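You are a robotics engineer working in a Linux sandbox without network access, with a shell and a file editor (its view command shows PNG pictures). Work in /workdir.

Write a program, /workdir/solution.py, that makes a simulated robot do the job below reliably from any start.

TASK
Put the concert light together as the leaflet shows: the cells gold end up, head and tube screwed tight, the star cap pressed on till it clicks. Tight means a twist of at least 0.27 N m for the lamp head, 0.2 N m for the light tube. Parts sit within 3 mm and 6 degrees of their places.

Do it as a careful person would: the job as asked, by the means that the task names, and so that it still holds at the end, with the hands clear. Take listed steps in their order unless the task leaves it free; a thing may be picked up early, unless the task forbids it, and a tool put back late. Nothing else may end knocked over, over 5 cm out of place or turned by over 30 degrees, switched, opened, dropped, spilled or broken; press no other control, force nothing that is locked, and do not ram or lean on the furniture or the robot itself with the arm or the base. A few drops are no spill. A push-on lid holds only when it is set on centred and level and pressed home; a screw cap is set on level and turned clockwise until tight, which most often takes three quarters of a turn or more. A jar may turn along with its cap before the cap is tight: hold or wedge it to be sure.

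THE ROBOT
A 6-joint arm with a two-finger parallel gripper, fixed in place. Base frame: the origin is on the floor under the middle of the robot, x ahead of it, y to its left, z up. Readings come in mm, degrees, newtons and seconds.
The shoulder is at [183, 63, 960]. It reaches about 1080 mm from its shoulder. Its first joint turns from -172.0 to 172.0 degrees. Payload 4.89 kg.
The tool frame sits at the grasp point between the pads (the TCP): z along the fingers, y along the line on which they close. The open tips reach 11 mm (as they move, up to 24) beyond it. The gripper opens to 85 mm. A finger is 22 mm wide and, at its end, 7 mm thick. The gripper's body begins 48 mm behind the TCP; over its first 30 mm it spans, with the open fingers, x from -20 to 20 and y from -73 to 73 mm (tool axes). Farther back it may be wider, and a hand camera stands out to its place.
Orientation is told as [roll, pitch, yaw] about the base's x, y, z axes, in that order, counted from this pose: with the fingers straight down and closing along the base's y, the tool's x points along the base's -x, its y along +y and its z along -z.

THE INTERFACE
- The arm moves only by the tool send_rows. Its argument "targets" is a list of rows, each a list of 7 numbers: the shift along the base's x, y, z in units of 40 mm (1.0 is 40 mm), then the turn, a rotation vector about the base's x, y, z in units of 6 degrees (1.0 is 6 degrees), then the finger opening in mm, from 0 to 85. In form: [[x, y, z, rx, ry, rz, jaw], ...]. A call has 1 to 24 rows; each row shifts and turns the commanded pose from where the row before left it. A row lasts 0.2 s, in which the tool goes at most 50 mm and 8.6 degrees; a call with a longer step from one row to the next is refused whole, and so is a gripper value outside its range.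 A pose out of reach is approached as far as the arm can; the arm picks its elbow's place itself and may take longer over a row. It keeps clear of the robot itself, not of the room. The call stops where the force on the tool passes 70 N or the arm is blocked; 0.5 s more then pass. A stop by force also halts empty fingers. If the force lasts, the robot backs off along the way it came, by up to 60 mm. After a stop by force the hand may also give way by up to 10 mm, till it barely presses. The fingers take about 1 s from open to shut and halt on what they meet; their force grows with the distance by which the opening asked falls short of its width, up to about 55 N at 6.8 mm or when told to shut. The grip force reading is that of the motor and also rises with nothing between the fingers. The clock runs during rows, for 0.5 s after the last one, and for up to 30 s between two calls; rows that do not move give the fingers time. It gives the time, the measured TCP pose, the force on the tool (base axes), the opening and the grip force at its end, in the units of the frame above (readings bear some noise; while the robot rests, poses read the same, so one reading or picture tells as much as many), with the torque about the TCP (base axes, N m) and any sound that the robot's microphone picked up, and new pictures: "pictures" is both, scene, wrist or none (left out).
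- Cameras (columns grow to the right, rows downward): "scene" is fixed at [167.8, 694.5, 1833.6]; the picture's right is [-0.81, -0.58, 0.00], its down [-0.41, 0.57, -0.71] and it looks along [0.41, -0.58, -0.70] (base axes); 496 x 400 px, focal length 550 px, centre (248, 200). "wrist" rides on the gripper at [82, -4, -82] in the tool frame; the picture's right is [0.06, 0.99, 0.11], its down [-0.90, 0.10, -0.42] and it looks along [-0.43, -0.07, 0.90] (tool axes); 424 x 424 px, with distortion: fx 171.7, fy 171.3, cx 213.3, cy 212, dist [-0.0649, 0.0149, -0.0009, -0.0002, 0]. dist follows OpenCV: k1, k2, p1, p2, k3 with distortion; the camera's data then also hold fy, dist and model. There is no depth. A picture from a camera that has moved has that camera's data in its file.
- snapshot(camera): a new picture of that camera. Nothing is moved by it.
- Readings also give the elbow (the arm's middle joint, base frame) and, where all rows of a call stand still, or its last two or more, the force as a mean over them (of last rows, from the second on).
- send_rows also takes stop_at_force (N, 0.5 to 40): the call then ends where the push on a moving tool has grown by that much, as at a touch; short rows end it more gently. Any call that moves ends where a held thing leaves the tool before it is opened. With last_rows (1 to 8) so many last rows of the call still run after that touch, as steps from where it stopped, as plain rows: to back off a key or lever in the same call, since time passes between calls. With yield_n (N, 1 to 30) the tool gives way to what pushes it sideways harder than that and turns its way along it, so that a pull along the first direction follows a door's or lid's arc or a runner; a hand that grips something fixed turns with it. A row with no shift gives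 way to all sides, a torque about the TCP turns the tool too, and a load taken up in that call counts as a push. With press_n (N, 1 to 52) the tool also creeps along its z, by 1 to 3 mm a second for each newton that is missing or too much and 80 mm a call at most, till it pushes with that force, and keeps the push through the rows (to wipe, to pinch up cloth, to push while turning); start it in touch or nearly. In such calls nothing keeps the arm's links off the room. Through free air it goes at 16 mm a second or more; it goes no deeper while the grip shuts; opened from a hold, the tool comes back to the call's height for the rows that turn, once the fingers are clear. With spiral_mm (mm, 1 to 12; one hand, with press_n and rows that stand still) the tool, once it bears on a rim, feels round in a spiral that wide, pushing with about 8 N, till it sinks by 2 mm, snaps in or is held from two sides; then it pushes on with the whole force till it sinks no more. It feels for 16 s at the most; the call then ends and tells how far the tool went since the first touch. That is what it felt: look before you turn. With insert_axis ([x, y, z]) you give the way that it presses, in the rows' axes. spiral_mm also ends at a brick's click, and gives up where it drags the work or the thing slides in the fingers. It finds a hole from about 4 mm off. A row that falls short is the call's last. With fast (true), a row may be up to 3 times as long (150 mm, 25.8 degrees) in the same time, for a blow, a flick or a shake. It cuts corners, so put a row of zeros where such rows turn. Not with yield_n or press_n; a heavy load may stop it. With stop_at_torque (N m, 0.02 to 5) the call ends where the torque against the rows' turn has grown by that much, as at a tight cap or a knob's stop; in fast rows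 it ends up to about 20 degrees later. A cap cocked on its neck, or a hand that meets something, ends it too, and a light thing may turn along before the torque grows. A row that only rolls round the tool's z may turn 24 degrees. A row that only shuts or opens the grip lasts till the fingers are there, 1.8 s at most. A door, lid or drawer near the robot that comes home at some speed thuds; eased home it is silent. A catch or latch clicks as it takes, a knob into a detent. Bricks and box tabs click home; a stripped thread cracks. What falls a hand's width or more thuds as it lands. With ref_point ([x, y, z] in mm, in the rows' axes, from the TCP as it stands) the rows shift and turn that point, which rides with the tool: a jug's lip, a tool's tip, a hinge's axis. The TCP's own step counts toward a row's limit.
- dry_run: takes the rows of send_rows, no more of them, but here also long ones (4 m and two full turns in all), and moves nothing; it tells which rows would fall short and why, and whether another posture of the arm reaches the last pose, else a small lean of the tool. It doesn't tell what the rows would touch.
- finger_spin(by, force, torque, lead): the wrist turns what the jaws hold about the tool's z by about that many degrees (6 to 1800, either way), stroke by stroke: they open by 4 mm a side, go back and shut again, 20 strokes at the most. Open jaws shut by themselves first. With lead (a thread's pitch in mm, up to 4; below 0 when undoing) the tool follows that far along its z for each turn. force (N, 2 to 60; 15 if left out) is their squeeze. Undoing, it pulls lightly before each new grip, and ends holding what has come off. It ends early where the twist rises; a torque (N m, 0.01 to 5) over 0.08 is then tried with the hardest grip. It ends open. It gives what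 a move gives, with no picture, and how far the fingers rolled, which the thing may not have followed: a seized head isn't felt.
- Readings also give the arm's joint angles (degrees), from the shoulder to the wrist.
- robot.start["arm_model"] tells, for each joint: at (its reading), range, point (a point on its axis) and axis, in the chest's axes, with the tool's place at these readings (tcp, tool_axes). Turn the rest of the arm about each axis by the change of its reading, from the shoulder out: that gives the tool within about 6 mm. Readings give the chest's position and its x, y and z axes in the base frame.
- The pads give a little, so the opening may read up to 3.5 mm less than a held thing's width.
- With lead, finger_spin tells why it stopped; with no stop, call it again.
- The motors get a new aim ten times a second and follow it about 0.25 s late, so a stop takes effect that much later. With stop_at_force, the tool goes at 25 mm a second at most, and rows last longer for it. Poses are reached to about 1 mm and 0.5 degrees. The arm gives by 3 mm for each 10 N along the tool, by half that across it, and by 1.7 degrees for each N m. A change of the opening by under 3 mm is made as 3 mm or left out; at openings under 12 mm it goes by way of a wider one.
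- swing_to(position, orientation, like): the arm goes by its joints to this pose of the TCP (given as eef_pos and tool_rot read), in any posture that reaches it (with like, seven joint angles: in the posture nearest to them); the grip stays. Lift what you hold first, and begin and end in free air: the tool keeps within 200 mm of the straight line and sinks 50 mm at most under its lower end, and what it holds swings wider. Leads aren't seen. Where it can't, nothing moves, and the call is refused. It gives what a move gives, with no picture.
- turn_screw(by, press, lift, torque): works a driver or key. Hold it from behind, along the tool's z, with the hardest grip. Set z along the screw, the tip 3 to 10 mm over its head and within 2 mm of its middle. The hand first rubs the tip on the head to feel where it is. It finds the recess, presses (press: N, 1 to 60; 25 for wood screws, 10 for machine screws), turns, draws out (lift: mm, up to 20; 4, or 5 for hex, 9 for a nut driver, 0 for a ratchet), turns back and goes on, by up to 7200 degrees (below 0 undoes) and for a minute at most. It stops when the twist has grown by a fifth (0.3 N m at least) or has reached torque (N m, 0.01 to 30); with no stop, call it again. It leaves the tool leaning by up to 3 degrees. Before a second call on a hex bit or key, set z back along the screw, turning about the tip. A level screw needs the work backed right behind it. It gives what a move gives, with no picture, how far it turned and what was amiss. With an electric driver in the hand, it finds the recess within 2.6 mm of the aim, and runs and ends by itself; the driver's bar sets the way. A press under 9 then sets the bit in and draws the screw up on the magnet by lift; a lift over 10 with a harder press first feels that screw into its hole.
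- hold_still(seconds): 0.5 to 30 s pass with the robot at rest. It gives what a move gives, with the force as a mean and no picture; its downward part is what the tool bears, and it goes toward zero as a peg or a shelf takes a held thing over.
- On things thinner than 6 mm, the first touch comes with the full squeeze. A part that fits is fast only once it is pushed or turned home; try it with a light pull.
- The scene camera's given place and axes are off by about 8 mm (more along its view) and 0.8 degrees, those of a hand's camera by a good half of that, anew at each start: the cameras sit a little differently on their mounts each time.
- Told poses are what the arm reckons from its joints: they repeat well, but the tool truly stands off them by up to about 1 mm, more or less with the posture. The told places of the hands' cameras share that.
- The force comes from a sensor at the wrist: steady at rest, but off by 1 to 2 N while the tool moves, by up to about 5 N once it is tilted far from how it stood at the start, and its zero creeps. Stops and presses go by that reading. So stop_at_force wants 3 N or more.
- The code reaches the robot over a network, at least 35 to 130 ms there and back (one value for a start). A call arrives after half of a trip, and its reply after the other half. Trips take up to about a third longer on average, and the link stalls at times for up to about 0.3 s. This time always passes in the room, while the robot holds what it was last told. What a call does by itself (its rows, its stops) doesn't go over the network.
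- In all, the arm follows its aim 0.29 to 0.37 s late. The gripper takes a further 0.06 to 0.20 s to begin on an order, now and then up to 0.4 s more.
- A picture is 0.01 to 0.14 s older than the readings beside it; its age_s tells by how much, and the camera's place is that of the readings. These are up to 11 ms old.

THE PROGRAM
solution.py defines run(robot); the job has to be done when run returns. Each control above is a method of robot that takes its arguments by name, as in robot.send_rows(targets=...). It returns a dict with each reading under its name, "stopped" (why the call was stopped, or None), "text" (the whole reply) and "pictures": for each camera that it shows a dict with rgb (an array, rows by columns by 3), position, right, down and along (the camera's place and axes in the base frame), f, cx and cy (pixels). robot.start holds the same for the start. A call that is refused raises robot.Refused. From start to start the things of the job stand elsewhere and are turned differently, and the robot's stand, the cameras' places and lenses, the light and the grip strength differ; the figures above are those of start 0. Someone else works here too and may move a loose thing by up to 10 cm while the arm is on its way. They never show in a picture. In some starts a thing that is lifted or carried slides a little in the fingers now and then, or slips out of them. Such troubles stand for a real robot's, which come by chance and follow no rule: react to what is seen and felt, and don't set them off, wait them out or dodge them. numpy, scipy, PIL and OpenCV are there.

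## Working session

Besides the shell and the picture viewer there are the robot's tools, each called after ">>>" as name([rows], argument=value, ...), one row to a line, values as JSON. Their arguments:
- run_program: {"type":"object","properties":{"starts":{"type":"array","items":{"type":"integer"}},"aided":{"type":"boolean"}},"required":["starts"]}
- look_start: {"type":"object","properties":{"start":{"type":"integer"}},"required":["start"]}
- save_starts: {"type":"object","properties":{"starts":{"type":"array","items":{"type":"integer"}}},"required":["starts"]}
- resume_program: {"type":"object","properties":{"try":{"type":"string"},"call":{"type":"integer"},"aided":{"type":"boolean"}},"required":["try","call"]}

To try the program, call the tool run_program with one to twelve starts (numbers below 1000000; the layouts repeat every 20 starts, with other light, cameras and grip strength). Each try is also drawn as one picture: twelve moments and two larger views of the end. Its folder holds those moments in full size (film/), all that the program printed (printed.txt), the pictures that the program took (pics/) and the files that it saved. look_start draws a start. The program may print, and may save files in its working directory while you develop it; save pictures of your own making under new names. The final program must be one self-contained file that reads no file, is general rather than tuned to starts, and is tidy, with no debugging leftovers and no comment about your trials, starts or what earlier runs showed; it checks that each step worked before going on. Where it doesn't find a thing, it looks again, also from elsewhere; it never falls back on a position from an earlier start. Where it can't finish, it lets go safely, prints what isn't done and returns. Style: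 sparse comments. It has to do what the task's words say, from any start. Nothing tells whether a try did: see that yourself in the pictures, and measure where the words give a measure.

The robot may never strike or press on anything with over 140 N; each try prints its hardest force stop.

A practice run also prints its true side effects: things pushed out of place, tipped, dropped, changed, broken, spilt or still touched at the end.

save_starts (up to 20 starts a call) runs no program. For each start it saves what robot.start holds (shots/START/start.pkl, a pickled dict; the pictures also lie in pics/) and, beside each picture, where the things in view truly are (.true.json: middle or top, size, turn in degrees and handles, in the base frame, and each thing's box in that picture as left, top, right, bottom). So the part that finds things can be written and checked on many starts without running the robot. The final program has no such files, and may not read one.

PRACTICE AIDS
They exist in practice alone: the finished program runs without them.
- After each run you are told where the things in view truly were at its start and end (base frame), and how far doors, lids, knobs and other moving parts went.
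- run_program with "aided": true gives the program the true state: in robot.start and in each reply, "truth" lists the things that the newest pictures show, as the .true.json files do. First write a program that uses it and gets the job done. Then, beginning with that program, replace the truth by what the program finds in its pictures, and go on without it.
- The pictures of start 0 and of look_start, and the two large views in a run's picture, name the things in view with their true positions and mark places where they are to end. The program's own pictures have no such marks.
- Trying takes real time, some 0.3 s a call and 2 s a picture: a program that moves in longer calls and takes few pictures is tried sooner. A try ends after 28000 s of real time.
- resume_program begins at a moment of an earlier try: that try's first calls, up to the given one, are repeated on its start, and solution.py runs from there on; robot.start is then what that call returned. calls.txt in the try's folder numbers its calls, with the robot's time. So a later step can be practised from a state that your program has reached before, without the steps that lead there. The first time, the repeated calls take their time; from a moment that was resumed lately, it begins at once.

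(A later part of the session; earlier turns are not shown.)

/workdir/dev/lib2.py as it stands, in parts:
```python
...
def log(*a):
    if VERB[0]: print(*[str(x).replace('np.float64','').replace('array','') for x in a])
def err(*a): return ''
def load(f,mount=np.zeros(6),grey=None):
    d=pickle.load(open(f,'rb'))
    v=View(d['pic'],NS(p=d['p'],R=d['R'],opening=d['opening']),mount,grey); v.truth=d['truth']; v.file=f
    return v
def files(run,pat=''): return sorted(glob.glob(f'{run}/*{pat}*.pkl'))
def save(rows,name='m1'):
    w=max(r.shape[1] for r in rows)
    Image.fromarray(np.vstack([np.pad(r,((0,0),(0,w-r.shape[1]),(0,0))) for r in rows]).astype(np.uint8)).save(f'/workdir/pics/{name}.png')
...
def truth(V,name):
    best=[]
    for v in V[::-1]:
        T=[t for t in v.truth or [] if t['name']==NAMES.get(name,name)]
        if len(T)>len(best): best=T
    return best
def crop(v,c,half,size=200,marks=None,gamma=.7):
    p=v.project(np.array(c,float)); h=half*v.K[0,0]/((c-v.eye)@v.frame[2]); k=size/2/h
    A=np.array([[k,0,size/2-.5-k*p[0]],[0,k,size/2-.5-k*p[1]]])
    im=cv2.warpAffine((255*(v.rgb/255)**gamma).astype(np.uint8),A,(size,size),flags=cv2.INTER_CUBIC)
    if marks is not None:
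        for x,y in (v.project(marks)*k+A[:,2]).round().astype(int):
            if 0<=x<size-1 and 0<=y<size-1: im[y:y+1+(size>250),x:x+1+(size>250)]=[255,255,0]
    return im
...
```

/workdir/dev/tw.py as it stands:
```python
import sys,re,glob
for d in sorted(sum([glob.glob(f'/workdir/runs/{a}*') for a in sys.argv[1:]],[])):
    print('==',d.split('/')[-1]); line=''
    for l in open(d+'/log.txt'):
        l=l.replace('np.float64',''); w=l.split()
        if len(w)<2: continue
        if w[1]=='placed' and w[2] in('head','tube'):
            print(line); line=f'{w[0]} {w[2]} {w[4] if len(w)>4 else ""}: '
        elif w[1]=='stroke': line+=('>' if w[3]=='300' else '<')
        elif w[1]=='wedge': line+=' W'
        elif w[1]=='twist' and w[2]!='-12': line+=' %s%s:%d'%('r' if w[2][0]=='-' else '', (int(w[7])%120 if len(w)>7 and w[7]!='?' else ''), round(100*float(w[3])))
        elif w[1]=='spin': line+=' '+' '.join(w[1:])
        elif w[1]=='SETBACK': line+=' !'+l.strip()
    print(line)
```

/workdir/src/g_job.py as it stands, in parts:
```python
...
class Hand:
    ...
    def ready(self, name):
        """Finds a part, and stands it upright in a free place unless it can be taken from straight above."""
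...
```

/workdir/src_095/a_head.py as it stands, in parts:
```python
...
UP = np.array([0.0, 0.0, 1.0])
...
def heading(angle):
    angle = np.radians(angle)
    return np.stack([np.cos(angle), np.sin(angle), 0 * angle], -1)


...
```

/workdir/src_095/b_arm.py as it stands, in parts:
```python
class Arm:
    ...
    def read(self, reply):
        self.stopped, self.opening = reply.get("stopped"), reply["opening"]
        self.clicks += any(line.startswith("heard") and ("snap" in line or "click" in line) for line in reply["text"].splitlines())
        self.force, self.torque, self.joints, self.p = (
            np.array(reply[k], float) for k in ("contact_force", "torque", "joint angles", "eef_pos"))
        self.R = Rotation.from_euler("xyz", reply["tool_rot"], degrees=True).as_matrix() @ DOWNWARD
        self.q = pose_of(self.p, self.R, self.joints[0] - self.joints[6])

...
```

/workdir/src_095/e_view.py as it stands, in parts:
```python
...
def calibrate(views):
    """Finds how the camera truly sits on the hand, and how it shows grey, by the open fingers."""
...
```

>>> run_program(starts=[100,101,104,107,108,109,114,115,118,119,7,15], aided=true)

```text
start 100: the program ran to its end; ended at 1185 s after 762 calls; force stops 0; side effects: none; picture: runs/097_start100/film.png
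truly, at the start (base frame, mm): slim cell middle [778.0, 282.0, 763.0], turned 41.0 degrees; slim cell middle [772.0, 243.0, 763.0], turned 15.0 degrees; slim cell middle [766.0, 203.0, 763.0], turned 86.0 degrees; glitter rod middle [760.0, 161.0, 788.0], turned -38.0 degrees; lamp head middle [698.0, -162.0, 758.0], turned -120.0 degrees; light tube middle [848.0, -53.0, 753.0], turned 163.0 degrees; star cap middle [976.0, -250.0, 745.0], turned 147.0 degrees
truly, at the end (base frame, mm): glitter rod middle [707.0, -39.0, 900.0], turned 63.0 degrees; lamp head middle [707.0, -39.0, 841.0], turned -122.0 degrees; light tube middle [707.0, -39.0, 907.0], turned -5.0 degrees; star cap middle [707.0, -39.0, 965.0], turned 155.0 degrees; light grip middle [707.0, -39.0, 786.0], turned 138.0 degrees; leaflet middle [1013.0, 34.0, 862.0], turned -77.0 degrees; cell holder middle [769.0, 223.0, 747.0], turned -99.0 degrees
The concert light is put together.

start 101: the program ran to its end; ended at 1106 s after 783 calls; force stops 0; side effects: none; picture: runs/097_start101/film.png
truly, at the start (base frame, mm): slim cell middle [597.0, -21.0, 763.0], turned -106.0 degrees; slim cell middle [587.0, -59.0, 763.0], turned 20.0 degrees; slim cell middle [577.0, -98.0, 763.0], turned -147.0 degrees; glitter rod middle [566.0, -138.0, 788.0], turned 76.0 degrees; lamp head middle [624.0, -408.0, 759.0], turned 118.0 degrees; light tube middle [524.0, -487.0, 753.0], turned 123.0 degrees; star cap middle [397.0, -414.0, 746.0], turned -70.0 degrees; light grip middle [540.0, -240.0, 786.0], turned -99.0 degrees; leaflet middle [819.0, -303.0, 861.0], turned -94.0 degrees
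truly, at the end (base frame, mm): glitter rod middle [540.0, -240.0, 899.0], turned -159.0 degrees; lamp head middle [540.0, -240.0, 840.0], turned -82.0 degrees; light tube middle [540.0, -240.0, 906.0], turned -143.0 degrees; star cap middle [540.0, -240.0, 963.0], turned -48.0 degrees; light grip middle [540.0, -240.0, 786.0], turned 47.0 degrees; cell holder middle [582.0, -79.0, 748.0], turned -105.0 degrees; leaflet middle [819.0, -303.0, 861.0], turned -94.0 degrees
Setback: the arm was stopped on its way (stopped in row 2: the held thing left the tool; the commanded pose is now the measured one).
The concert light is put together.

start 104: the program ran to its end; ended at 1051 s after 739 calls; force stops 0; side effects: none; picture: runs/097_start104/film.png
truly, at the start (base frame, mm): slim cell middle [601.0, 156.0, 768.0], turned -63.0 degrees; slim cell middle [593.0, 116.0, 768.0], turned 158.0 degrees; slim cell middle [584.0, 76.0, 768.0], turned -148.0 degrees; glitter rod middle [575.0, 33.0, 794.0], turned -150.0 degrees; lamp head middle [499.0, -201.0, 764.0], turned -130.0 degrees; light tube middle [372.0, -464.0, 758.0], turned 155.0 degrees; star cap middle [420.0, -197.0, 750.0], turned -168.0 degrees; light grip middle [578.0, -163.0, 791.0], turned -100.0 degrees
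truly, at the end (base frame, mm): glitter rod middle [578.0, -163.0, 910.0], turned 50.0 degrees; lamp head middle [578.0, -163.0, 848.0], turned 126.0 degrees; light tube middle [578.0, -163.0, 917.0], turned -82.0 degrees; star cap middle [578.0, -163.0, 976.0], turned -153.0 degrees; light grip middle [578.0, -163.0, 791.0], turned -116.0 degrees; leaflet middle [887.0, -157.0, 879.0], turned -109.0 degrees; cell holder middle [588.0, 96.0, 752.0], turned -102.0 degrees
The concert light is put together.

start 107: the program ran to its end; ended at 977 s after 644 calls; force stops 0; side effects: none; picture: runs/097_start107/film.png
truly, at the start (base frame, mm): slim cell middle [384.0, -136.0, 772.0], turned -57.0 degrees; slim cell middle [386.0, -175.0, 772.0], turned -143.0 degrees; slim cell middle [388.0, -214.0, 772.0], turned -84.0 degrees; glitter rod middle [390.0, -256.0, 797.0], turned 81.0 degrees; lamp head middle [409.0, -594.0, 768.0], turned 16.0 degrees; light tube middle [539.0, -328.0, 763.0], turned 179.0 degrees; star cap middle [288.0, -584.0, 755.0], turned -83.0 degrees; light grip middle [450.0, -352.0, 795.0], turned -104.0 degrees; cell holder middle [387.0, -195.0, 757.0], turned -87.0 degrees; leaflet middle [670.0, -450.0, 888.0], turned -105.0 degrees
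truly, at the end (base frame, mm): glitter rod middle [450.0, -352.0, 908.0], turned -124.0 degrees; lamp head middle [450.0, -352.0, 849.0], turned 42.0 degrees; light tube middle [450.0, -352.0, 914.0], turned -162.0 degrees; star cap middle [450.0, -352.0, 971.0], turned -59.0 degrees; light grip middle [450.0, -352.0, 795.0], turned -139.0 degrees; leaflet middle [670.0, -450.0, 888.0], turned -105.0 degrees; cell holder middle [387.0, -195.0, 757.0], turned -87.0 degrees
Setback: the tube could not be lifted (stopped in row 5: the held thing left the tool; the commanded pose is now the measured one).
The concert light is put together.

start 108: the program ran to its end; ended at 931 s after 631 calls; force stops 0; side effects: none; picture: runs/097_start108/film.png
truly, at the start (base frame, mm): slim cell middle [515.0, 36.0, 765.0], turned -77.0 degrees; slim cell middle [546.0, 12.0, 765.0], turned 159.0 degrees; slim cell middle [576.0, -13.0, 765.0], turned -50.0 degrees; glitter rod middle [608.0, -39.0, 790.0], turned -71.0 degrees; lamp head middle [720.0, -170.0, 761.0], turned -162.0 degrees; light tube middle [690.0, -388.0, 755.0], turned -82.0 degrees; star cap middle [521.0, -202.0, 748.0], turned -28.0 degrees; cell holder middle [561.0, -1.0, 750.0], turned -39.0 degrees
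truly, at the end (base frame, mm): glitter rod middle [613.0, -212.0, 901.0], turned 19.0 degrees; lamp head middle [613.0, -212.0, 842.0], turned -145.0 degrees; light tube middle [613.0, -212.0, 907.0], turned -33.0 degrees; star cap middle [613.0, -212.0, 964.0], turned -53.0 degrees; light grip middle [613.0, -212.0, 788.0], turned 133.0 degrees; cell holder middle [561.0, -1.0, 750.0], turned -39.0 degrees; leaflet middle [911.0, -146.0, 865.0], turned -105.0 degrees
The concert light is put together.

start 109: the program ran to its end; ended at 814 s after 563 calls; force stops 0; side effects: none; picture: runs/097_start109/film.png
truly, at the start (base frame, mm): slim cell middle [523.0, 274.0, 763.0], turned -119.0 degrees; slim cell middle [530.0, 237.0, 763.0], turned 85.0 degrees; slim cell middle [538.0, 199.0, 763.0], turned -157.0 degrees; glitter rod middle [546.0, 159.0, 787.0], turned -107.0 degrees; lamp head middle [590.0, -209.0, 759.0], turned 108.0 degrees; light tube middle [540.0, -100.0, 754.0], turned 180.0 degrees; star cap middle [666.0, -322.0, 746.0], turned 165.0 degrees; leaflet middle [767.0, 140.0, 870.0], turned -85.0 degrees; cell holder middle [534.0, 218.0, 748.0], turned -79.0 degrees; light grip middle [618.0, -15.0, 785.0], turned -86.0 degrees
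truly, at the end (base frame, mm): glitter rod middle [640.0, 45.0, 745.0], turned -130.0 degrees; lamp head middle [618.0, -15.0, 838.0], turned 10.0 degrees; light tube middle [509.0, -332.0, 790.0], turned 63.0 degrees; star cap middle [666.0, -322.0, 746.0], turned 165.0 degrees; light grip middle [618.0, -15.0, 785.0], turned -171.0 degrees; leaflet middle [767.0, 140.0, 870.0], turned -85.0 degrees; cell holder middle [534.0, 218.0, 748.0], turned -79.0 degrees
Setback: the arm was stopped on its way (stopped in row 6: the held thing left the tool; the commanded pose is now the measured one).
Setback: there is no room to grasp the rod.
Setback: there is no room to grasp the rod.
Setback: there is no room to grasp the rod.
Setback: there is no room to grasp the rod.
Not done: rod, tube, cap

start 114: the program ran to its end; ended at 887 s after 608 calls; force stops 0; side effects: none; picture: runs/097_start114/film.png
truly, at the start (base frame, mm): slim cell middle [594.0, 123.0, 763.0], turned -158.0 degrees; slim cell middle [584.0, 84.0, 763.0], turned 25.0 degrees; slim cell middle [575.0, 44.0, 763.0], turned -166.0 degrees; glitter rod middle [565.0, 3.0, 789.0], turned -123.0 degrees; lamp head middle [634.0, -183.0, 759.0], turned -23.0 degrees; light tube middle [527.0, -177.0, 753.0], turned -66.0 degrees; star cap middle [674.0, -302.0, 746.0], turned -13.0 degrees; light grip middle [630.0, -48.0, 787.0], turned -87.0 degrees; cell holder middle [580.0, 64.0, 748.0], turned -103.0 degrees; leaflet middle [788.0, 77.0, 869.0], turned -84.0 degrees
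truly, at the end (base frame, mm): glitter rod middle [630.0, -48.0, 903.0], turned -167.0 degrees; lamp head middle [630.0, -48.0, 842.0], turned 96.0 degrees; light tube middle [630.0, -48.0, 909.0], turned -136.0 degrees; star cap middle [630.0, -48.0, 967.0], turned 6.0 degrees; light grip middle [630.0, -48.0, 787.0], turned -160.0 degrees; leaflet middle [788.0, 77.0, 869.0], turned -84.0 degrees; cell holder middle [580.0, 64.0, 748.0], turned -103.0 degrees
The concert light is put together.

start 115: the program ran to its end; ended at 1128 s after 792 calls; force stops 0; side effects: none; picture: runs/097_start115/film.png
truly, at the start (base frame, mm): slim cell middle [572.0, -1.0, 765.0], turned -176.0 degrees; slim cell middle [589.0, -36.0, 765.0], turned -24.0 degrees; slim cell middle [606.0, -70.0, 765.0], turned 67.0 degrees; glitter rod middle [624.0, -107.0, 789.0], turned 31.0 degrees; lamp head middle [359.0, -657.0, 761.0], turned -42.0 degrees; light tube middle [514.0, -447.0, 756.0], turned 1.0 degrees; star cap middle [410.0, -546.0, 748.0], turned 175.0 degrees; light grip middle [517.0, -309.0, 787.0], turned -99.0 degrees; cell holder middle [598.0, -53.0, 750.0], turned -64.0 degrees
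truly, at the end (base frame, mm): glitter rod middle [517.0, -309.0, 897.0], turned -49.0 degrees; lamp head middle [517.0, -309.0, 840.0], turned 5.0 degrees; light tube middle [517.0, -309.0, 904.0], turned -122.0 degrees; star cap middle [517.0, -309.0, 959.0], turned -164.0 degrees; light grip middle [517.0, -309.0, 787.0], turned 69.0 degrees; leaflet middle [815.0, -315.0, 883.0], turned -112.0 degrees; cell holder middle [598.0, -53.0, 750.0], turned -64.0 degrees
The concert light is put together.

start 118: the program ran to its end; ended at 1102 s after 731 calls; force stops 0; side effects: none; picture: runs/097_start118/film.png
truly, at the start (base frame, mm): slim cell middle [534.0, 70.0, 759.0], turned -125.0 degrees; slim cell middle [551.0, 32.0, 759.0], turned -21.0 degrees; slim cell middle [568.0, -5.0, 759.0], turned -24.0 degrees; glitter rod middle [586.0, -45.0, 785.0], turned -175.0 degrees; lamp head middle [713.0, -74.0, 754.0], turned 75.0 degrees; light tube middle [526.0, -266.0, 749.0], turned 5.0 degrees; star cap middle [721.0, -298.0, 741.0], turned 96.0 degrees; light grip middle [655.0, -194.0, 782.0], turned -86.0 degrees
truly, at the end (base frame, mm): glitter rod middle [655.0, -195.0, 900.0], turned -59.0 degrees; lamp head middle [655.0, -194.0, 839.0], turned 98.0 degrees; light tube middle [655.0, -194.0, 907.0], turned -45.0 degrees; star cap middle [655.0, -194.0, 966.0], turned 33.0 degrees; light grip middle [655.0, -194.0, 782.0], turned 151.0 degrees; cell holder middle [560.0, 14.0, 743.0], turned -65.0 degrees; leaflet middle [962.0, -152.0, 873.0], turned -90.0 degrees
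Setback: the arm was stopped on its way (stopped in row 3: the held thing left the tool; the commanded pose is now the measured one).
The concert light is put together.

start 119: the program ran to its end; ended at 945 s after 645 calls; force stops 0; side effects: none; picture: runs/097_start119/film.png
truly, at the start (base frame, mm): slim cell middle [539.0, 61.0, 774.0], turned -44.0 degrees; slim cell middle [540.0, 23.0, 774.0], turned -106.0 degrees; slim cell middle [541.0, -16.0, 774.0], turned 79.0 degrees; glitter rod middle [541.0, -57.0, 799.0], turned 57.0 degrees; lamp head middle [654.0, -301.0, 770.0], turned 172.0 degrees; light tube middle [699.0, -185.0, 765.0], turned -7.0 degrees; star cap middle [496.0, -335.0, 758.0], turned 37.0 degrees; light grip middle [620.0, -174.0, 796.0], turned -92.0 degrees; cell holder middle [540.0, 3.0, 760.0], turned -89.0 degrees
truly, at the end (base frame, mm): glitter rod middle [620.0, -173.0, 908.0], turned 148.0 degrees; lamp head middle [620.0, -174.0, 850.0], turned -115.0 degrees; light tube middle [620.0, -174.0, 914.0], turned -84.0 degrees; star cap middle [620.0, -174.0, 970.0], turned 58.0 degrees; light grip middle [620.0, -174.0, 796.0], turned -91.0 degrees; cell holder middle [540.0, 3.0, 760.0], turned -89.0 degrees; leaflet middle [888.0, -30.0, 886.0], turned -105.0 degrees
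The concert light is put together.

start 7: the program ran to its end; ended at 939 s after 615 calls; force stops 0; side effects: none; picture: runs/097_start7/film.png
truly, at the start (base frame, mm): slim cell middle [384.0, -135.0, 772.0], turned -57.0 degrees; slim cell middle [386.0, -175.0, 772.0], turned -143.0 degrees; slim cell middle [388.0, -214.0, 772.0], turned -84.0 degrees; glitter rod middle [390.0, -256.0, 797.0], turned 81.0 degrees; lamp head middle [409.0, -594.0, 768.0], turned 16.0 degrees; light tube middle [539.0, -328.0, 763.0], turned 179.0 degrees; star cap middle [288.0, -584.0, 755.0], turned -83.0 degrees; light grip middle [450.0, -352.0, 795.0], turned -104.0 degrees; cell holder middle [387.0, -195.0, 757.0], turned -87.0 degrees
truly, at the end (base frame, mm): glitter rod middle [450.0, -351.0, 908.0], turned -96.0 degrees; lamp head middle [450.0, -352.0, 849.0], turned 134.0 degrees; light tube middle [450.0, -352.0, 914.0], turned -108.0 degrees; star cap middle [450.0, -352.0, 971.0], turned -59.0 degrees; light grip middle [450.0, -352.0, 795.0], turned -48.0 degrees; leaflet middle [670.0, -450.0, 888.0], turned -105.0 degrees; cell holder middle [387.0, -195.0, 757.0], turned -87.0 degrees
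The concert light is put together.

start 15: the program ran to its end; ended at 970 s after 668 calls; force stops 0; side effects: none; picture: runs/097_start15/film.png
truly, at the start (base frame, mm): slim cell middle [572.0, -1.0, 765.0], turned -176.0 degrees; slim cell middle [589.0, -36.0, 765.0], turned -24.0 degrees; slim cell middle [606.0, -70.0, 765.0], turned 67.0 degrees; glitter rod middle [624.0, -107.0, 789.0], turned 31.0 degrees; lamp head middle [359.0, -657.0, 761.0], turned -42.0 degrees; light tube middle [514.0, -447.0, 756.0], turned 1.0 degrees; star cap middle [410.0, -546.0, 748.0], turned 175.0 degrees; light grip middle [517.0, -309.0, 787.0], turned -99.0 degrees; leaflet middle [815.0, -315.0, 883.0], turned -112.0 degrees
truly, at the end (base frame, mm): glitter rod middle [517.0, -309.0, 897.0], turned -46.0 degrees; lamp head middle [517.0, -309.0, 840.0], turned 50.0 degrees; light tube middle [517.0, -309.0, 904.0], turned -119.0 degrees; star cap middle [517.0, -309.0, 959.0], turned -164.0 degrees; light grip middle [517.0, -309.0, 787.0], turned 97.0 degrees; leaflet middle [815.0, -315.0, 883.0], turned -112.0 degrees; cell holder middle [598.0, -53.0, 750.0], turned -64.0 degrees
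The concert light is put together.
```

```bash
cd /workdir; grep -h "SETBACK" runs/097_start*/log.txt | cut -c1-120; sed -n '/DONE mount head/,$p' runs/097_start109/log.txt | sed 's/np.float64//g; s/array//g' | cut -c1-200 | head -24; ls runs/097_start109/*.pkl | sed -n '60,90p' | xargs -n1 basename | tr '\n' ' '
```

```text
[699] SETBACK the arm was stopped on its way (stopped in row 2: the held thing left the tool; the commanded pose is now 
[54] SETBACK the tube could not be lifted (stopped in row 5: the held thing left the tool; the commanded pose is now the
[463] SETBACK the arm was stopped on its way (stopped in row 6: the held thing left the tool; the commanded pose is now 
[501] SETBACK there is no room to grasp the rod
[521] SETBACK there is no room to grasp the rod
[541] SETBACK there is no room to grasp the rod
[561] SETBACK there is no room to grasp the rod
[646] SETBACK the arm was stopped on its way (stopped in row 3: the held thing left the tool; the commanded pose is now 
[443] DONE mount head
[452]    spot ['rod'] [((1.36), ([545.2, 159.2, 787.6]), ([0., 0., 1.]))]
[452] found rod err [-0.8  0.2  0.6] tilt 0
[455]    still [ 1.68  0.03 -0.01] 0.55 [0.82]
[459]    still [ 1.76 -0.24  0.  ] 0.57 [0.77]
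[460]    gripped rod 15.2 of 14.9 [-0.15 -0.23 90.83] [ 0.  0. -1.]
[463] SETBACK the arm was stopped on its way (stopped in row 6: the held thing left the tool; the commanded pose is now the measured one)
[474]    inspect rod [-0.42  0.18  2.15] spin 0 0.16 0.01 err [-22.6 -59.7 152.8] tilt 90
[492]    spot ['tube'] [((0.58), ([1021.9, -345.6,  754. ]), ([ 0.75, -0.66,  0.  ])), ((0.39), ([ 815.1, -637.8,  790. ]), ([0., 0., 1.]))]
[492]    spot ['cap'] [((1.42), ([ 666.2, -321.4,  746.3]), ([0., 0., 1.])), ((1.05), ([ 666.3, -321.4,  750.7]), ([ 0.,  0., -1.]))]
[492]    spot ['rod'] [((1.28), ([640.2,  45.9, 745.2]), ([ 0.77, -0.64,  0.  ])), ((0.62), ([637.6,  39.4, 766.5]), ([ 0.83, -0.55,  0.  ]))]
[501]    spot ['rod'] [((1.38), ([639.9,  45.2, 745.2]), ([ 0.77, -0.64,  0.  ])), ((0.97), ([639.3,  40.9, 766.5]), ([-0.77,  0.64,  0.  ]))]
[501] found rod err [-0.1  0.2  0.2] tilt 90
[501] SETBACK there is no room to grasp the rod
[512]    inspect rod [0.4  0.04 1.62] spin 0 0.16 0.02 err [-22.  -59.9 152.2] tilt 90
[521]    spot ['rod'] [((1.38), ([639.8,  45.1, 745.2]), ([ 0.77, -0.64,  0.  ])), ((0.96), ([639. ,  41. , 766.5]), ([-0.77,  0.64,  0.  ]))]
[521] found rod err [-0.2  0.1  0.2] tilt 90
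[521] SETBACK there is no room to grasp the rod
[532]    inspect rod [0.7  0.49 0.1 ] spin 0 0.17 0.02 err [-21.7 -59.5 150.7] tilt 90
[541]    spot ['rod'] [((1.36), ([639.9,  45.3, 745.2]), ([ 0.77, -0.64,  0.  ])), ((0.94), ([638.8,  41.3, 766.5]), ([-0.76,  0.65,  0.  ]))]
[541] found rod err [-0.1  0.3  0.2] tilt 90
[541] SETBACK there is no room to grasp the rod
[552]    inspect rod [0.2  0.49 1.15] spin 0 0.17 0.02 err [-22.1 -59.6 151.8] tilt 90
[561]    spot ['rod'] [((1.38), ([639.7,  45.5, 745.2]), ([ 0.77, -0.64,  0.  ])), ((0.95), ([639.2,  41. , 766.5]), ([-0.77,  0.64,  0.  ]))]
059_mount.confirm.inspect.pkl 060_mount.ready.find.pkl 061_mount.ready.find.pkl 062_mount.ready.find.pkl 063_mount.pick.still_there.pkl 064_mount.pick.still_there.pkl 065_mount.confirm.inspect.pkl 066_mount.confirm.inspect.pkl 067_mount.confirm.inspect.pkl 068_mount.ready.find.pkl 069_mount.ready.find.pkl 070_mount.ready.find.pkl 071_mount.ready.find.pkl 072_mount.ready.find.pkl 073_mount.ready.find.pkl 074_mount.ready.find.pkl 075_mount.ready.find.pkl 076_mount.ready.find.pkl 077_mount.confirm.inspect.pkl 078_mount.confirm.inspect.pkl 079_mount.confirm.inspect.pkl 080_mount.ready.find.pkl 081_mount.ready.find.pkl 082_mount.ready.find.pkl 083_mount.confirm.inspect.pkl 084_mount.confirm.inspect.pkl 085_mount.confirm.inspect.pkl 086_mount.ready.find.pkl 087_mount.ready.find.pkl 088_mount.ready.find.pkl 089_mount.confirm.inspect.pkl 
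```

View /workdir/runs/097_start109/film.png

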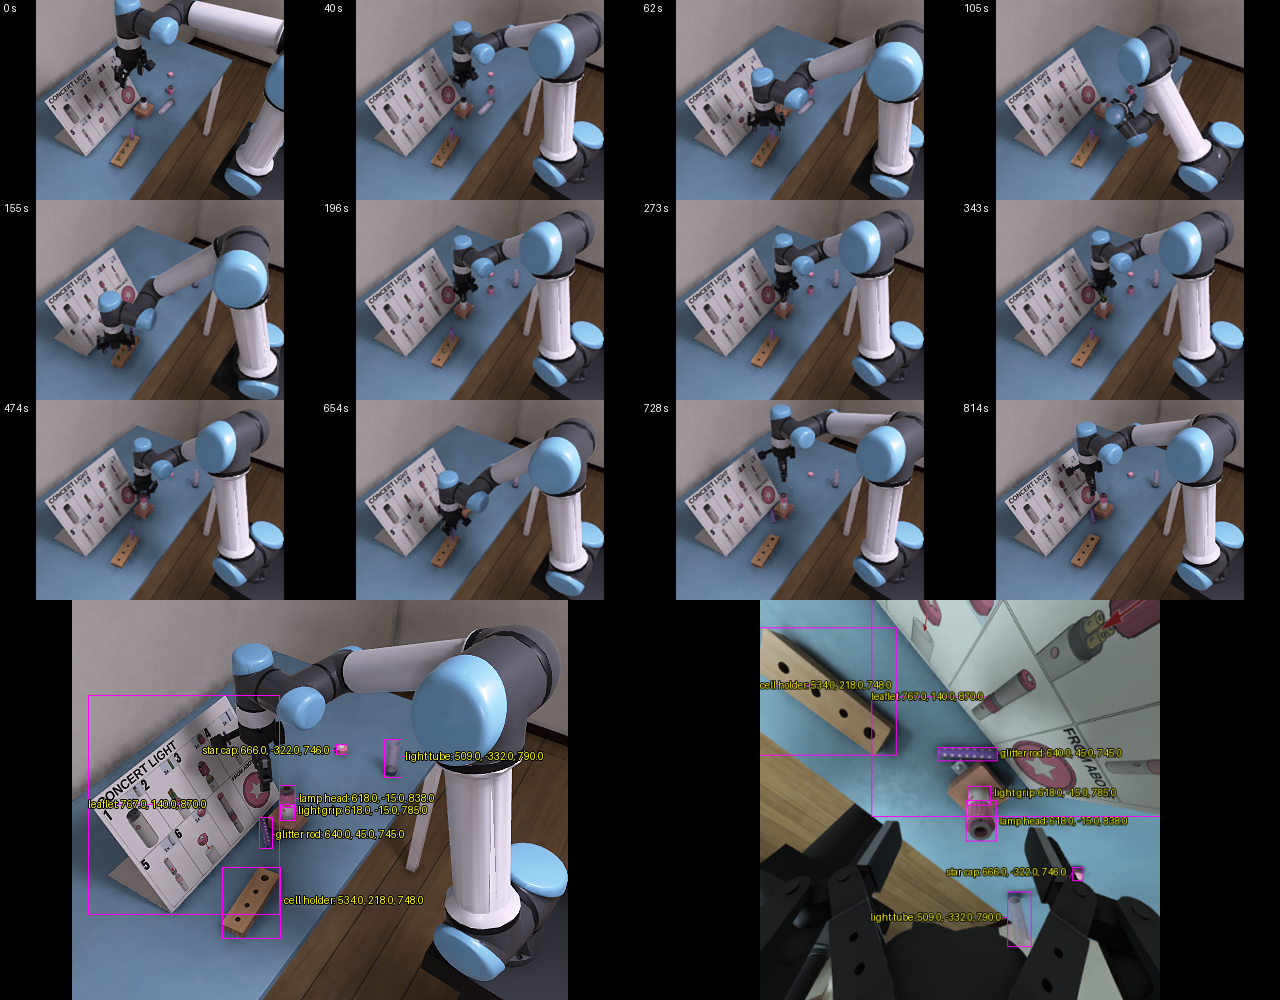

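```bash
cd /workdir && for s in 101 118; do grep -B2 -A8 SETBACK runs/097_start$s/log.txt | sed 's/np.float64//g; s/array//g' | cut -c1-170; echo; done; for d in runs/095_start{5,6,11,17} runs/097_start{101,107,109,118}; do echo $d; grep -B3 "left the tool" $d/moves.txt | cut -c1-105; done
```

```text
[696]    still [0.64 0.17 0.  ] 0.67 [0.81]
[697]    gripped cap 32.8 of 33.1 [ 0.16  0.16 29.5 ] [ 0.  0. -1.]
[699] SETBACK the arm was stopped on its way (stopped in row 2: the held thing left the tool; the commanded pose is now the measured one)
[710]    inspect cap [-0.26 -0.08 -2.44] spin 0 0.3 0.02 err [144.3 172.3 213.2] tilt 0
[728]    spot ['cap'] [((1.49), ([ 395.8, -411.9,  746. ]), ([0., 0., 1.])), ((1.07), ([ 395.9, -411.8,  750.2]), ([ 0.,  0., -1.]))]
[742]    spot ['cap'] [((1.53), ([ 395.6, -411.9,  746. ]), ([0., 0., 1.])), ((1.1), ([ 395.5, -411.9,  750.3]), ([ 0.,  0., -1.]))]
[742] found cap err [ 0.6  0.1 -0. ] tilt 0
[747]    still [ 0.53  0.13 -0.  ] 0.7 [0.81]
[750]    still [0.67 0.21 0.  ] 0.68 [0.81]
[751]    gripped cap 32.8 of 33.1 [ 0.28  0.27 29.9 ] [ 0.  0. -1.]
[757]    in hand cap [ 0.1   0.09 -5.21] 0.9 err [-0.   0.   4.1] tilt 0

[641]    still [ 0.94 -0.98 -0.21] 0.51 [0.81]
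[642]    gripped cap 33.5 of 34.5 [ 1.88  0.05 31.61] [-0.21  0.01 -0.98]
[646] SETBACK the arm was stopped on its way (stopped in row 3: the held thing left the tool; the commanded pose is now the measured one)
[658]    inspect cap [-0.24  0.14 -2.59] spin 0 0.23 0.0 err [ 47.5 156.4 221.8] tilt 0
[676]    spot ['cap'] [((1.47), ([ 606.4, -351. ,  740.4]), ([0., 0., 1.])), ((1.02), ([ 606.3, -351. ,  745.4]), ([ 0.,  0., -1.]))]
[689]    spot ['cap'] [((1.47), ([ 606.6, -350.5,  740.4]), ([0., 0., 1.])), ((1.03), ([ 606.6, -350.5,  745.6]), ([ 0.,  0., -1.]))]
[689] found cap err [-0.4  0.5 -0.6] tilt 0
[694]    still [ 0.57 -0.34 -0.  ] 0.69 [0.83]
[697]    still [ 0.46 -0.28 -0.  ] 0.65 [0.83]
[698]    gripped cap 33.5 of 34.5 [ 0.53 -0.25 29.6 ] [-0.01  0.01 -1.  ]
[703]    in hand cap [ 0.04 -0.   -1.17] 0.83 err [-0.2  0.  -0.1] tilt 1

runs/095_start5
56 prepare.ready.pick.settle.follow 100.0 [718.8, -263.5, 764.4] [14.5, 33.9, 34.7] F [0.6, -0.6, -0.5] T
57 prepare.ready.pick.still_there 101.0 [718.8, -263.4, 764.4] [14.4, 33.9, 34.7] F [0.8, -1.0, -0.4] T [
59 prepare.ready.pick.grip 102.9 [718.8, -263.4, 764.5] [14.5, 33.9, 34.7] F [0.7, -0.7, -0.4] T [0.03, 0
60 prepare.ready.pick.lift 104.9 [718.9, -263.7, 794.1] [14.4, 33.9, 34.7] F [0.5, -0.8, -0.7] T [0.04, 0
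runs/095_start6
55 prepare.ready.pick.grip 100.1 [562.2, -566.2, 759.3] [-0.2, 44.9, -133.6] F [-0.6, 1.6, -0.4] T [-0.14
56 prepare.ready.pick.lift 101.9 [562.5, -565.9, 789.8] [-0.2, 44.9, -133.6] F [-0.6, 1.7, -1.6] T [-0.1,
57 prepare.ready.set_down.travel.move.follow 103.3 [563.3, -565.7, 819.7] [-0.2, 44.9, -133.6] F [-0.9, 1
58 prepare.ready.set_down.travel.move.follow 107.3 [513.6, -487.5, 840.7] [16.7, -33.1, -75.9] F [-0.4, -
runs/095_start11
55 prepare.ready.pick.grip 96.3 [591.5, -231.2, 764.1] [-0.1, 45.0, 109.1] F [0.8, -0.5, -0.7] T [-0.05, 
56 prepare.ready.pick.lift 98.1 [591.5, -231.0, 793.5] [-0.1, 45.0, 109.1] F [1.4, -0.8, -1.0] T [-0.02, 
57 prepare.ready.set_down.travel.move.follow 99.5 [591.5, -231.4, 824.0] [-0.1, 45.0, 109.1] F [1.3, -0.4
58 prepare.ready.set_down.travel.move.follow 104.0 [616.2, -280.5, 841.0] [-29.4, -34.5, -0.8] F [1.1, -0
runs/095_start17
51 prepare.ready.pick.still_there 87.5 [612.3, -177.0, 773.4] [-0.2, 45.1, -26.7] F [-0.6, 0.1, 2.1] T [-
53 prepare.ready.pick.grip 89.8 [612.4, -177.0, 773.4] [-0.2, 45.1, -26.7] F [-0.2, -0.2, 2.4] T [-0.06, 
54 prepare.ready.pick.lift 91.4 [612.5, -177.1, 803.8] [-0.2, 45.1, -26.7] F [0.4, 0.7, 0.2] T [-0.09, 0.
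55 prepare.ready.set_down.travel.move.follow 92.8 [612.1, -176.8, 854.3] [-0.2, 44.9, -26.7] F [0.4, 0.3,
runs/097_start101
695 mount.pick.still_there 977.5 [396.9, -414.2, 766.7] [0.0, 0.0, -65.4] F [0.2, -0.7, 0.1] T [0.07, 0.0
697 mount.pick.grip 980.0 [396.9, -414.2, 766.8] [0.0, 0.0, -65.4] F [0.6, -0.6, 0.0] T [0.05, 0.06, 0.01
698 mount.pick.lift 981.8 [397.2, -414.0, 796.9] [0.0, 0.0, -65.4] F [1.2, -0.3, -0.4] T [0.02, 0.14, 0.0
699 mount.place.insert.travel.move.follow 983.1 [397.1, -414.0, 806.5] [0.0, 0.0, -65.4] F [1.2, -0.7, 0.
runs/097_start107
50 prepare.ready.pick.move.follow 96.5 [542.1, -300.2, 776.7] [17.3, 43.9, 101.3] F [-1.3, 1.4, 1.8] T [0
51 prepare.ready.pick.still_there 97.4 [542.1, -300.3, 776.8] [17.3, 43.9, 101.3] F [-1.5, 1.2, 1.7] T [0
53 prepare.ready.pick.grip 99.8 [542.1, -300.2, 776.8] [17.4, 43.9, 101.3] F [-1.4, 1.3, 1.7] T [0.05, -0
54 prepare.ready.pick.lift 101.1 [542.0, -300.0, 806.4] [17.2, 43.9, 101.3] F [-1.3, 1.7, 1.5] T [0.0, -0
runs/097_start109
460 mount.pick.grip 659.1 [545.2, 159.1, 832.5] [0.2, 0.1, 3.2] F [-0.5, 0.4, -0.7] T [-0.08, -0.09, -0.0
461 mount.pick.lift 660.8 [545.2, 159.1, 862.9] [0.2, 0.1, 3.2] F [-0.6, 0.1, -1.2] T [-0.02, -0.11, -0.0
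462 mount.place.insert.travel.move.follow 662.0 [545.5, 158.9, 872.4] [0.2, 0.1, 3.2] F [-0.8, 0.1, -0.3]
463 mount.place.insert.travel.move.follow 663.6 [593.8, 42.9, 953.1] [-0.1, 0.3, -9.5] F [-0.6, 0.3, -0.4
runs/097_start118
643 mount.ready.pick.lift 969.3 [717.1, -299.0, 792.9] [0.3, -12.1, 25.1] F [0.3, -1.2, -1.3] T [0.21, 0.
644 mount.ready.set_down.travel.move.follow 970.6 [716.9, -299.4, 822.8] [0.3, -12.1, 25.1] F [0.2, -0.9,
645 mount.ready.set_down.travel.move.follow 973.8 [596.6, -356.9, 815.9] [-0.3, -11.8, -45.9] F [0.5, -0.
646 mount.ready.set_down.travel.move.follow 975.3 [596.7, -356.5, 785.2] [0.2, -12.0, -45.5] F [0.2, -0.6
```

```bash
cd /workdir && for d in runs/097_start*; do echo -n "${d:14} "; grep -h "pressed to\|sunk " $d/log.txt | sed 's/np.float64//g; s/array//g' | awk '{ if ($2=="sunk") printf "%s:%s/%s ", substr($3,1,2),$4,$6;  else printf "p%s | ", $4 } END {print ""}'; done; python dev/tw.py 097 | cut -c1-330 | head -40
```

```text
100 ce:11.1/11.0 p0.8 | ce:10.8/11.0 p0.7 | ce:11.9/11.0 p0.6 | he:0.3/8.0 he:6.3/8.0 ro:8.9/10.0 p0.7 | tu:3.9/6.0 ca:3.8/5.0 p1.3 | 
101 ce:11.2/10.9 p0.9 | ce:10.6/10.9 p0.8 | ce:10.4/10.9 p0.7 | he:7.6/7.9 ro:9.9/9.9 p0.6 | tu:5.2/5.9 ca:4.7/5.0 p1.0 | 
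104 ce:12.2/11.3 p0.9 | ce:11.9/11.3 p0.7 | ce:12.0/11.3 p0.8 | he:-0.1/8.2 he:7.8/8.2 ro:7.6/10.3 p0.6 | tu:5.1/6.2 ca:4.1/5.2 p1.0 | 
107 ce:11.2/10.8 p0.8 | ce:10.8/10.8 p0.9 | ce:10.8/10.8 p0.7 | he:7.3/7.9 ro:9.6/9.8 p1.0 | tu:4.9/5.9 ca:3.3/4.9 p0.9 | 
108 ce:10.5/10.9 p0.7 | ce:11.6/10.9 p0.4 | ce:11.1/10.9 p0.6 | he:0.3/7.9 he:6.7/7.9 ro:12.5/9.9 p0.1 | tu:4.9/5.9 ca:4.4/4.9 p-0.2 | 
109 ce:10.4/10.6 p0.8 | ce:10.6/10.6 p0.6 | ce:11.0/10.6 p0.4 | he:7.3/7.7 
114 ce:11.5/11.2 p0.6 | ce:11.3/11.2 p0.6 | ce:11.2/11.2 p0.5 | he:8.4/8.1 ro:10.1/10.1 p0.4 | tu:6.2/6.1 ca:4.6/5.1 p0.6 | 
115 ce:10.6/10.6 p0.8 | ce:9.9/10.6 p0.9 | ce:9.8/10.6 p0.8 | he:-0.4/7.7 he:6.3/7.7 ro:9.3/9.6 p0.9 | tu:-0.2/5.8 tu:-0.4/5.8 tu:-0.2/5.8 tu:4.4/5.8 ca:3.6/4.8 p1.3 | 
118 ce:11.7/11.4 p0.6 | ce:11.7/11.4 p0.4 | ce:11.7/11.4 p0.3 | he:7.2/8.3 ro:12.8/10.3 p-0.5 | tu:0.3/6.2 tu:0.3/6.2 tu:5.0/6.2 ca:5.8/5.2 p-0.5 | 
119 ce:9.8/10.7 p0.6 | ce:9.9/10.7 p0.5 | ce:11.3/10.7 p0.4 | he:2.1/7.8 he:9.8/7.8 ro:10.1/9.7 p-0.1 | tu:5.8/5.8 ca:4.6/4.9 p0.2 | 
15 ce:10.4/10.5 p1.0 | ce:10.6/10.5 p0.8 | ce:10.5/10.5 p1.0 | he:6.4/7.7 ro:8.7/9.6 p0.8 | tu:4.1/5.8 ca:3.2/4.8 p1.7 | 
7 ce:11.0/10.9 p0.7 | ce:11.3/10.9 p0.6 | ce:10.4/10.9 p0.7 | he:7.6/7.9 ro:9.9/9.9 p0.2 | tu:5.6/5.9 ca:4.2/4.9 p0.0 | 
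== 097_start100

[319] head -36: >>>>> W 7:10 3:16 1:27 119:40 117:49 115:60 115:52 115:40 115:42 115:32 114:36 113:41 112:36 112:43 111:34 W 112:13 111:18 108:35 107:41 105:54 104:54 103:58 104:45 102:46 102:41 102:45 102:36 103:34 101:48 98:59
[572] tube -42: >>>>> W 7:16 3:19 118:21 117:32 117:46 117:43
== 097_start101

[272] head -137: >>>> W 36:10 32:13 29:16 28:15 28:16 25:28 22:36 19:35 20:25 19:27 18:35 16:40 14:40 12:30 13:30 W 16:24 13:24 13:18 12:39 10:37 8:55 6:39 7:32 6:38 4:44 4:36 4:23 3:35 1:44 1:32 W 4:15 2:23 1:32 0:27 0:24 119:30 117:40 116:47 115:38 115:33 114:51 113:58 110:47 111:31 111:39
[577] tube -115: >>>> W 64:16 59:18 59:22 58:18 59:27 58:54 59:39 59:22 59:40 58:55 ![699] SETBACK the arm was stopped on its way (stopped in row 2: the held thing left the tool; the commanded pose is now the measured one)
== 097_start104

[290] head -83: >>>>> W 51:0 46:0 43:8 39:19 36:27 33:52 31:35 31:33 31:26 30:32 27:48 26:42 26:28 25:32 24:43 W 25:7 23:9 22:20 20:27 19:49 18:33 18:24 17:31 16:46 14:54 13:49 13:36 12:38 11:60 9:50 W 11:17 9:35 9:38 7:43 6:36 6:26 6:47 3:58 1:46 2:36 2:44 0:56
[600] tube 148: >>>> W 37:15 34:16 31:30 32:60
== 097_start107
 ![54] SETBACK the tube could not be lifted (stopped in row 5: the held thing left the tool; the commanded pose is now the measured one)
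[316] head 135: >>>> W 68:24 63:23 62:53 61:43 61:42 61:57 61:63
[497] tube 109: >>>> W 49:17 45:17 42:18 38:21 36:10 36:39 37:48 36:45
== 097_start108

[284] head -85: >>>>> W 82:8 83:19 81:30 81:45 81:49 81:49 81:51 81:55 81:39 82:30 82:26 81:53 81:89
[476] tube -53: >>>>> W 2:22 118:22 115:23 112:23 112:15 112:30 112:46 112:48
== 097_start109

[272] head -147: >>>>> W 74:13 70:19 67:28 64:29 62:36 61:41 61:40 61:50 61:44 61:48 62:37 61:45 61:40 61:41 61:59 W 61:14 61:29 61:45 61:48 61:47 61:41 61:41 61:21 61:30 61:44 62:49 61:71 61:57 ![463] SETBACK the arm was stopped on its way (stopped in row 6: the held thing left the tool; the commanded pose is now the measured o
== 097_start114

[279] head 75: >>> W 34:13 29:20 28:22 27:18 25:33 25:38 24:36 23:53 19:65 17:75
[464] tube -67: >>> W 8:37 8:29 8:16 8:15 8:25 8:17 8:34 8:52 8:72
== 097_start115

[277] head 84: >>>> W 100:2 97:11 94:11 91:14 88:29 86:34 86:25 88:19 86:28 84:39 81:31 83:21 83:27 80:35 78:36> W 78:25 76:29 75:23 75:26 73:33 72:42 70:41 70:30 71:29 68:46 66:49 65:41 66:31 65:39 64:45 W 66:10 66:14 64:24 63:30 61:24 62:16 61:30 59:38 58:35 59:12 59:19 57:35 55:29 55:18 56:22
[644] tube -19: >>>> W 1:14 117:8 114:14 113:6 112:31 112:46 112:18 113:17 112:47
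== 097_start118

[280] head 177: >>>>> W 80:19 76:22 72:21 68:27 67:41 67:24 67:33 67:59 68:51 67:25 67:45 67:63
[517] tube 87: >>>>> W 100:13 98:28 98:18 97:26 97:45 97:33 98:13 97:41 98:67 ![646] SETBACK the arm was stopped on its way (stopped in row 3: the held thing left the tool; the commanded pose is now the measured one)
== 097_start119

[282] head -88: >>>>>> W 114:18 111:32 110:30 110:39 108:41 106:43 106:38 106:50 103:51 102:45 101:36 100:53 98:60 97:61
[492] tube -63: >>>> W 46:17 43:23 39:22 36:27 32:28 30:40 31:41 30:35 30:34 31:57 30:65
== 097_start15
```

```bash
cd /workdir && ls -t dev | head -30 | tr '\n' ' '; echo; ls runs | cut -d_ -f1 | uniq -c | tail -32 | tr '\n' ' '; echo; cat dev/x.py | tail -60; for d in runs/094*; do echo $d; cut -c1-200 $d/log.txt | tail -30; done
```

```text
sc.py x_prep.py x.py x_lib.py s3.py s1.py s2.py lib2.py tw.py v4.py z4.py z3.py x_t2.py z2.py z1.py x_t1.py hooks.py ih1.py dims.py tw1.py sc1.py sur2.py mounts2.pkl lib.py sur1.py col.pkl col1.py v3.py v2.py cal2.py 
      1 066       1 067       1 068       1 069       1 070       1 071       1 072       1 073       1 074       1 075       1 076       1 077       1 078       1 079       1 080       1 081       1 082       1 083       1 084       1 085       1 086       1 087       1 088       1 089       4 090       8 091       1 092       1 093       1 094      12 095      12 096      12 097 


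def setup(robot, s, table):
    job = Job(robot); arm = job.arm
    _Spy.truth = robot.snapshot(camera='wrist')['truth']
    g = [t for t in _Spy.truth if t['name'] == 'light grip'][0]
    job.room.table = table
    part = Part('head', np.r_[arm.p[:2], table + 82 * s], UP, s)
    log('begin', rel(arm, 'head'))
    return job, arm, part
def run(robot):
    job, arm, part = setup(robot, 1.03, 741.1)
    t = Thread(arm, job.room, part)
    for _ in range(3): t.stroke(300)
    t.stroke(120)
    with t.wedged() as twist:
        for _ in range(30):
            r = int(rel(arm, 'head').split()[1])
            if r <= -68: break
            twist(min(10, max(2, (r + 68) * 0.7)))
    arm.grip(60); log('released', rel(arm, 'head'))
    with t.wedged() as twist:
        for _ in range(6): twist(-6)
    t.stroke(-100)
    arm.grip(60); arm.lift(60); log('end', rel(arm, 'head'))
runs/094_start4
[2] begin rel -83 low -99
[11]    stroke head 300 1.2 tw 0.02 rel -21 low -101
[22]    stroke head 300 1.2 tw 0.04 rel 40 low -102
[33]    stroke head 300 1.1 tw 0.04 rel 102 low -104
[44]    stroke head 120 0.4 tw 0.02 rel -17 low -105
[52]    wedge head 1.3
[63]      twist 10 0.05 lean 5.5 rel -25 low -107 1.3
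[66]      twist 10 0.02 lean 5.5 rel -35 low -107 1.3
[69]      twist 10 0.04 lean 5.4 rel -45 low -107 1.3
[72]      twist 10 0.11 lean 5.3 rel -55 low -107 1.3
[75]      twist 9.1 0.17 lean 5.3 rel -63 low -108 1.3
[78]      twist 3.5 0.01 lean 6.2 rel -66 low -109 1.4
[83]      twist 2 0.04 lean 7.3 rel -68 low -109 1.4
[89] released rel -69 low -109
[95]    wedge head 1.3
[107]      twist -6 -0.19 lean 6.8 rel -64 low -109 1.3
[109]      twist -6 -0.11 lean 7.2 rel -58 low -109 1.3
[111]      twist -6 -0.05 lean 7.4 rel -52 low -109 1.3
[113]      twist -6 -0.03 lean 7.6 rel -46 low -109 1.3
[115]      twist -6 -0.02 lean 7.9 rel -40 low -109 1.3
[117]      twist -6 -0.04 lean 8.0 rel -34 low -109 1.3
[129]    stroke head -100 -0.4 tw -0.06 rel 64 low -108
[134] end rel 64 low -108
[134] cpu 1
```

```bash
cd /workdir && for d in runs/092* runs/093*; do echo $d; grep -v wedge $d/log.txt | awk '{ if ($2=="twist") printf "%s:%s@%s ", $3,$4,$8; else if ($2=="stroke") printf "\nS%s(%s) tw%s @%s ", $4,$5,$7,$9; else printf "\n%s ", $0 } END {print ""}'; done; for r in 05{3,4,5,6,7,8,9} 06{0,1,2,3,4,5,6,7,8,9} 07{0,1,2,3,4,5,6,7,8,9} 08{0,1,2,3,4,5,6,7,8,9}; do for d in runs/$r*; do echo -n "${d:5}:$(grep -c . $d/log.txt 2>/dev/null) "; done; done; echo; sed -n '/^class Thread/,/^class Job/p' src_091/g_job.py | cut -c1-200
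```

```text
runs/092_start4

[2] begin rel -83 low -99 
S300(1.6) tw0.04 @-21 
S300(1.3) tw0.05 @41 
S300(1.5) tw0.05 @103 
S300(0.9) tw0.12 @-73 4:-0.02@-75 4:0.01@-77 4:0.12@-79 4:0.17@-82 4:0.32@-85 4:0.38@-87 4:0.51@-90 4:0.39@-90 4:0.37@-90 4:0.29@-90 4:0.35@-91 4:0.46@-93 
[100] released rel -90 low 100 -12:-0.07@-80 -12:-0.18@-73 -12:-0.31@-65 
S-200(0.0) tw-0.18 @-64 
[141] end rel -66 low -49 
[141] cpu 1 
runs/093_start4

[2] begin rel -83 low -99 
S300(1.2) tw0.03 @-21 
S300(1.3) tw0.05 @40 
S300(1.8) tw0.02 @102 
S300(0.8) tw0.14 @-75 2:-0.03@-73 2:-0.02@-74 2:-0.0@-75 2:0.06@-77 2:0.11@-78 2:0.12@-80 2:0.16@-81 
[82] released rel -80 low 123 -12:-0.13@-71 -12:-0.19@-61 -12:-0.17@-50 
S-100(-0.1) tw-0.04 @47 
[124] end rel 47 low 133 
[124] cpu 0 
053_start14:33 054_start1:36 055_start1:36 056_start1:3 057_start14:6 058_start14:10 059_start14:29 059_start6:29 060_start14:68 060_start6:62 061_start14:4 062_start14:6 063_start14:8 064_start14:4 065_start1:11 066_start14:11 067_start14:11 068_start1:25 069_start7:25 070_start14:13 071_start14:8 072_start14:11 073_start14:6 074_start14:6 075_start14:6 076_start14:6 077_start14:3 078_start14:3 079_start14:3 080_start14:2 081_start14:18 082_start14:4 083_start14:8 084_start14:16 085_start14:8 086_start14:8 087_start14:10 088_start14:9 089_start14:10 
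class Thread:
    """Screws a part onto the tower. The grip is loose in its block, so it is pressed or wedged there meanwhile."""

    def __init__(self, arm, room, part):
        self.arm, self.room, self.part = arm, room, part
        self.press, self.strokes = 22, 0
        self.lead = 0.0  # how far the part is turned against the hand

    def regrip(self, offset):
        arm, part, before = self.arm, self.part, self.arm.q[5]
        yaw = arm.square(part.foot) + offset
        q = pose(part.foot + UP * (TIPS[part.kind][0] * part.scale + 3 + reach_of_tips(2 * part.radius)), yaw)
        arm.grip(2 * part.radius + 16)
        if norm((arm.p - q[:3])[:2]) < 6 and abs(arm.p[2] - q[2]) < 30:
            arm.roll(arm.q[5] - yaw)
        else:
            self.room.travel(pose(part.top + UP * 42, yaw))
            if arm.move(q, step=5, stop_at_force=6):
                raise Setback(f"the fingers met something by the {part.kind}")
        arm.settle(q, 0.5)
        zero = arm.feel(2)
        arm.grip(0)
        if abs(arm.opening - 2 * part.radius) > 4:
            raise Setback(f"the fingers missed the {part.kind}")
        self.lead += before - arm.q[5]
        return zero

    def stroke(self, angle):
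        """One sweep of the wrist. Tells the twist at its end and how far the hand sank."""
        arm, zero = self.arm, self.regrip(angle / 2)
        arm.press(self.press)
        height = arm.p[2]
        arm.roll(angle, 15, press_n=self.press)
        twist, sunk = (zero[1] - arm.torque) @ arm.R[:, 2], height - arm.p[2]
        log('   stroke', self.part.kind, angle, round(sunk, 1), 'tw', round(twist, 2), rel(arm, self.part.kind))
        if sunk > 4:
            self.press = max(12, self.press - 5)
        arm.ease(zero[0])
        return twist, sunk

    @contextmanager
    def wedged(self):
        """Leans the tower, and harder as long as it turns along. Gives a function that turns the part and tells the twist."""
        arm, zero = self.arm, self.regrip(70)
        home, pivot, axis = arm.p, np.r_[self.part.foot[:2], self.room.table + 18], heading(arm.q[5] + 160)
        moment = 1.3

        def twist(angle):
            nonlocal moment
            for _ in range(14):
                felt = np.cross(arm.p - pivot, zero[0] - arm.force) / 1000 + zero[1] - arm.torque
                if felt @ axis > moment or norm(arm.q[3:5]) > 9:
                    break
                arm.send([np.r_[0, 0, 0, axis * 0.8], np.zeros(6)], ref_point=list(pivot - arm.p), press_n=10)
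            arm.roll(angle, 3, press_n=10)
            torque = (zero[1] - arm.torque) @ arm.R[:, 2]
            log('     twist', angle, round(torque, 2), 'lean', round(norm(arm.q[3:5]), 1), rel(arm, self.part.kind), round(moment, 2))
            if 0.15 < torque < 0.4:
                moment = min(2.0, moment + 0.1)
            return torque

        log('   wedge', self.part.kind, moment)
        yield twist
        arm.move(pose(home, arm.q[5]), step=4)
        arm.ease(zero[0])

    def run_down(self):
        for self.strokes in range(1, 7):
            twist, sunk = self.stroke(300)
            if self.strokes > 2 and (twist > 0.11 or abs(sunk) < 0.45):
                break

    def tighten(self, probe):
        """Twists the part against its stop. With probe it is also turned back a little: False tells that it gave way."""
        for _ in range(4):
            with self.wedged() as twist:
                if any(twist(4) > 0.3 for _ in range(12)):
                    for _ in range(1 + probe):
                        if probe and min(twist(-4), twist(-4)) > -0.16:
                            return False
                        felt = [0, 0]
                        while len(felt) < 10 and felt[-2] < TWISTS[self.part.kind] and felt[-1] < 0.7:
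                            felt = sorted(felt + [twist(4)])
                        if felt[-1] >= 0.7:
                            return True
                    if felt[-2] >= TWISTS[self.part.kind]:
                        return True
            self.stroke(300)
        raise Setback(f"the {self.part.kind} did not come tight")

    def undo(self):
        with self.wedged() as twist:
            for _ in range(4):
                twist(-12)
        for _ in range(self.strokes + 1):
            self.stroke(-300)
        self.regrip(0)


class Job:
```

```bash
cd /workdir && cat > dev/b1.py <<'E'
exec(open('dev/lib2.py').read())
import re
rows=[]
for run,pat,k in (('runs/097_start109','mount.ready.find',slice(-3,None)),('runs/097_start119','prepare.inspect',slice(0,3))):
    V=[load(f) for f in files(run)[:6]]; m,g=calibrate(V)
    W=[load(f,m,g) for f in files(run,pat)[k]]
    G=truth(V,'grip')[0]; s=G['size'][2]/90; c=np.array(G['centre'],float)-UP*49*s
    ring=np.concatenate([c+heading(np.arange(0,360,5))*r*s+UP*z for r,z in ((50,0),(36,40*s))])
    rows.append(np.hstack([crop(v,c+UP*15,85,340,ring) for v in W]))
save(rows)
E
OMP_NUM_THREADS=1 python dev/b1.py
```

```text
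(no output)
```

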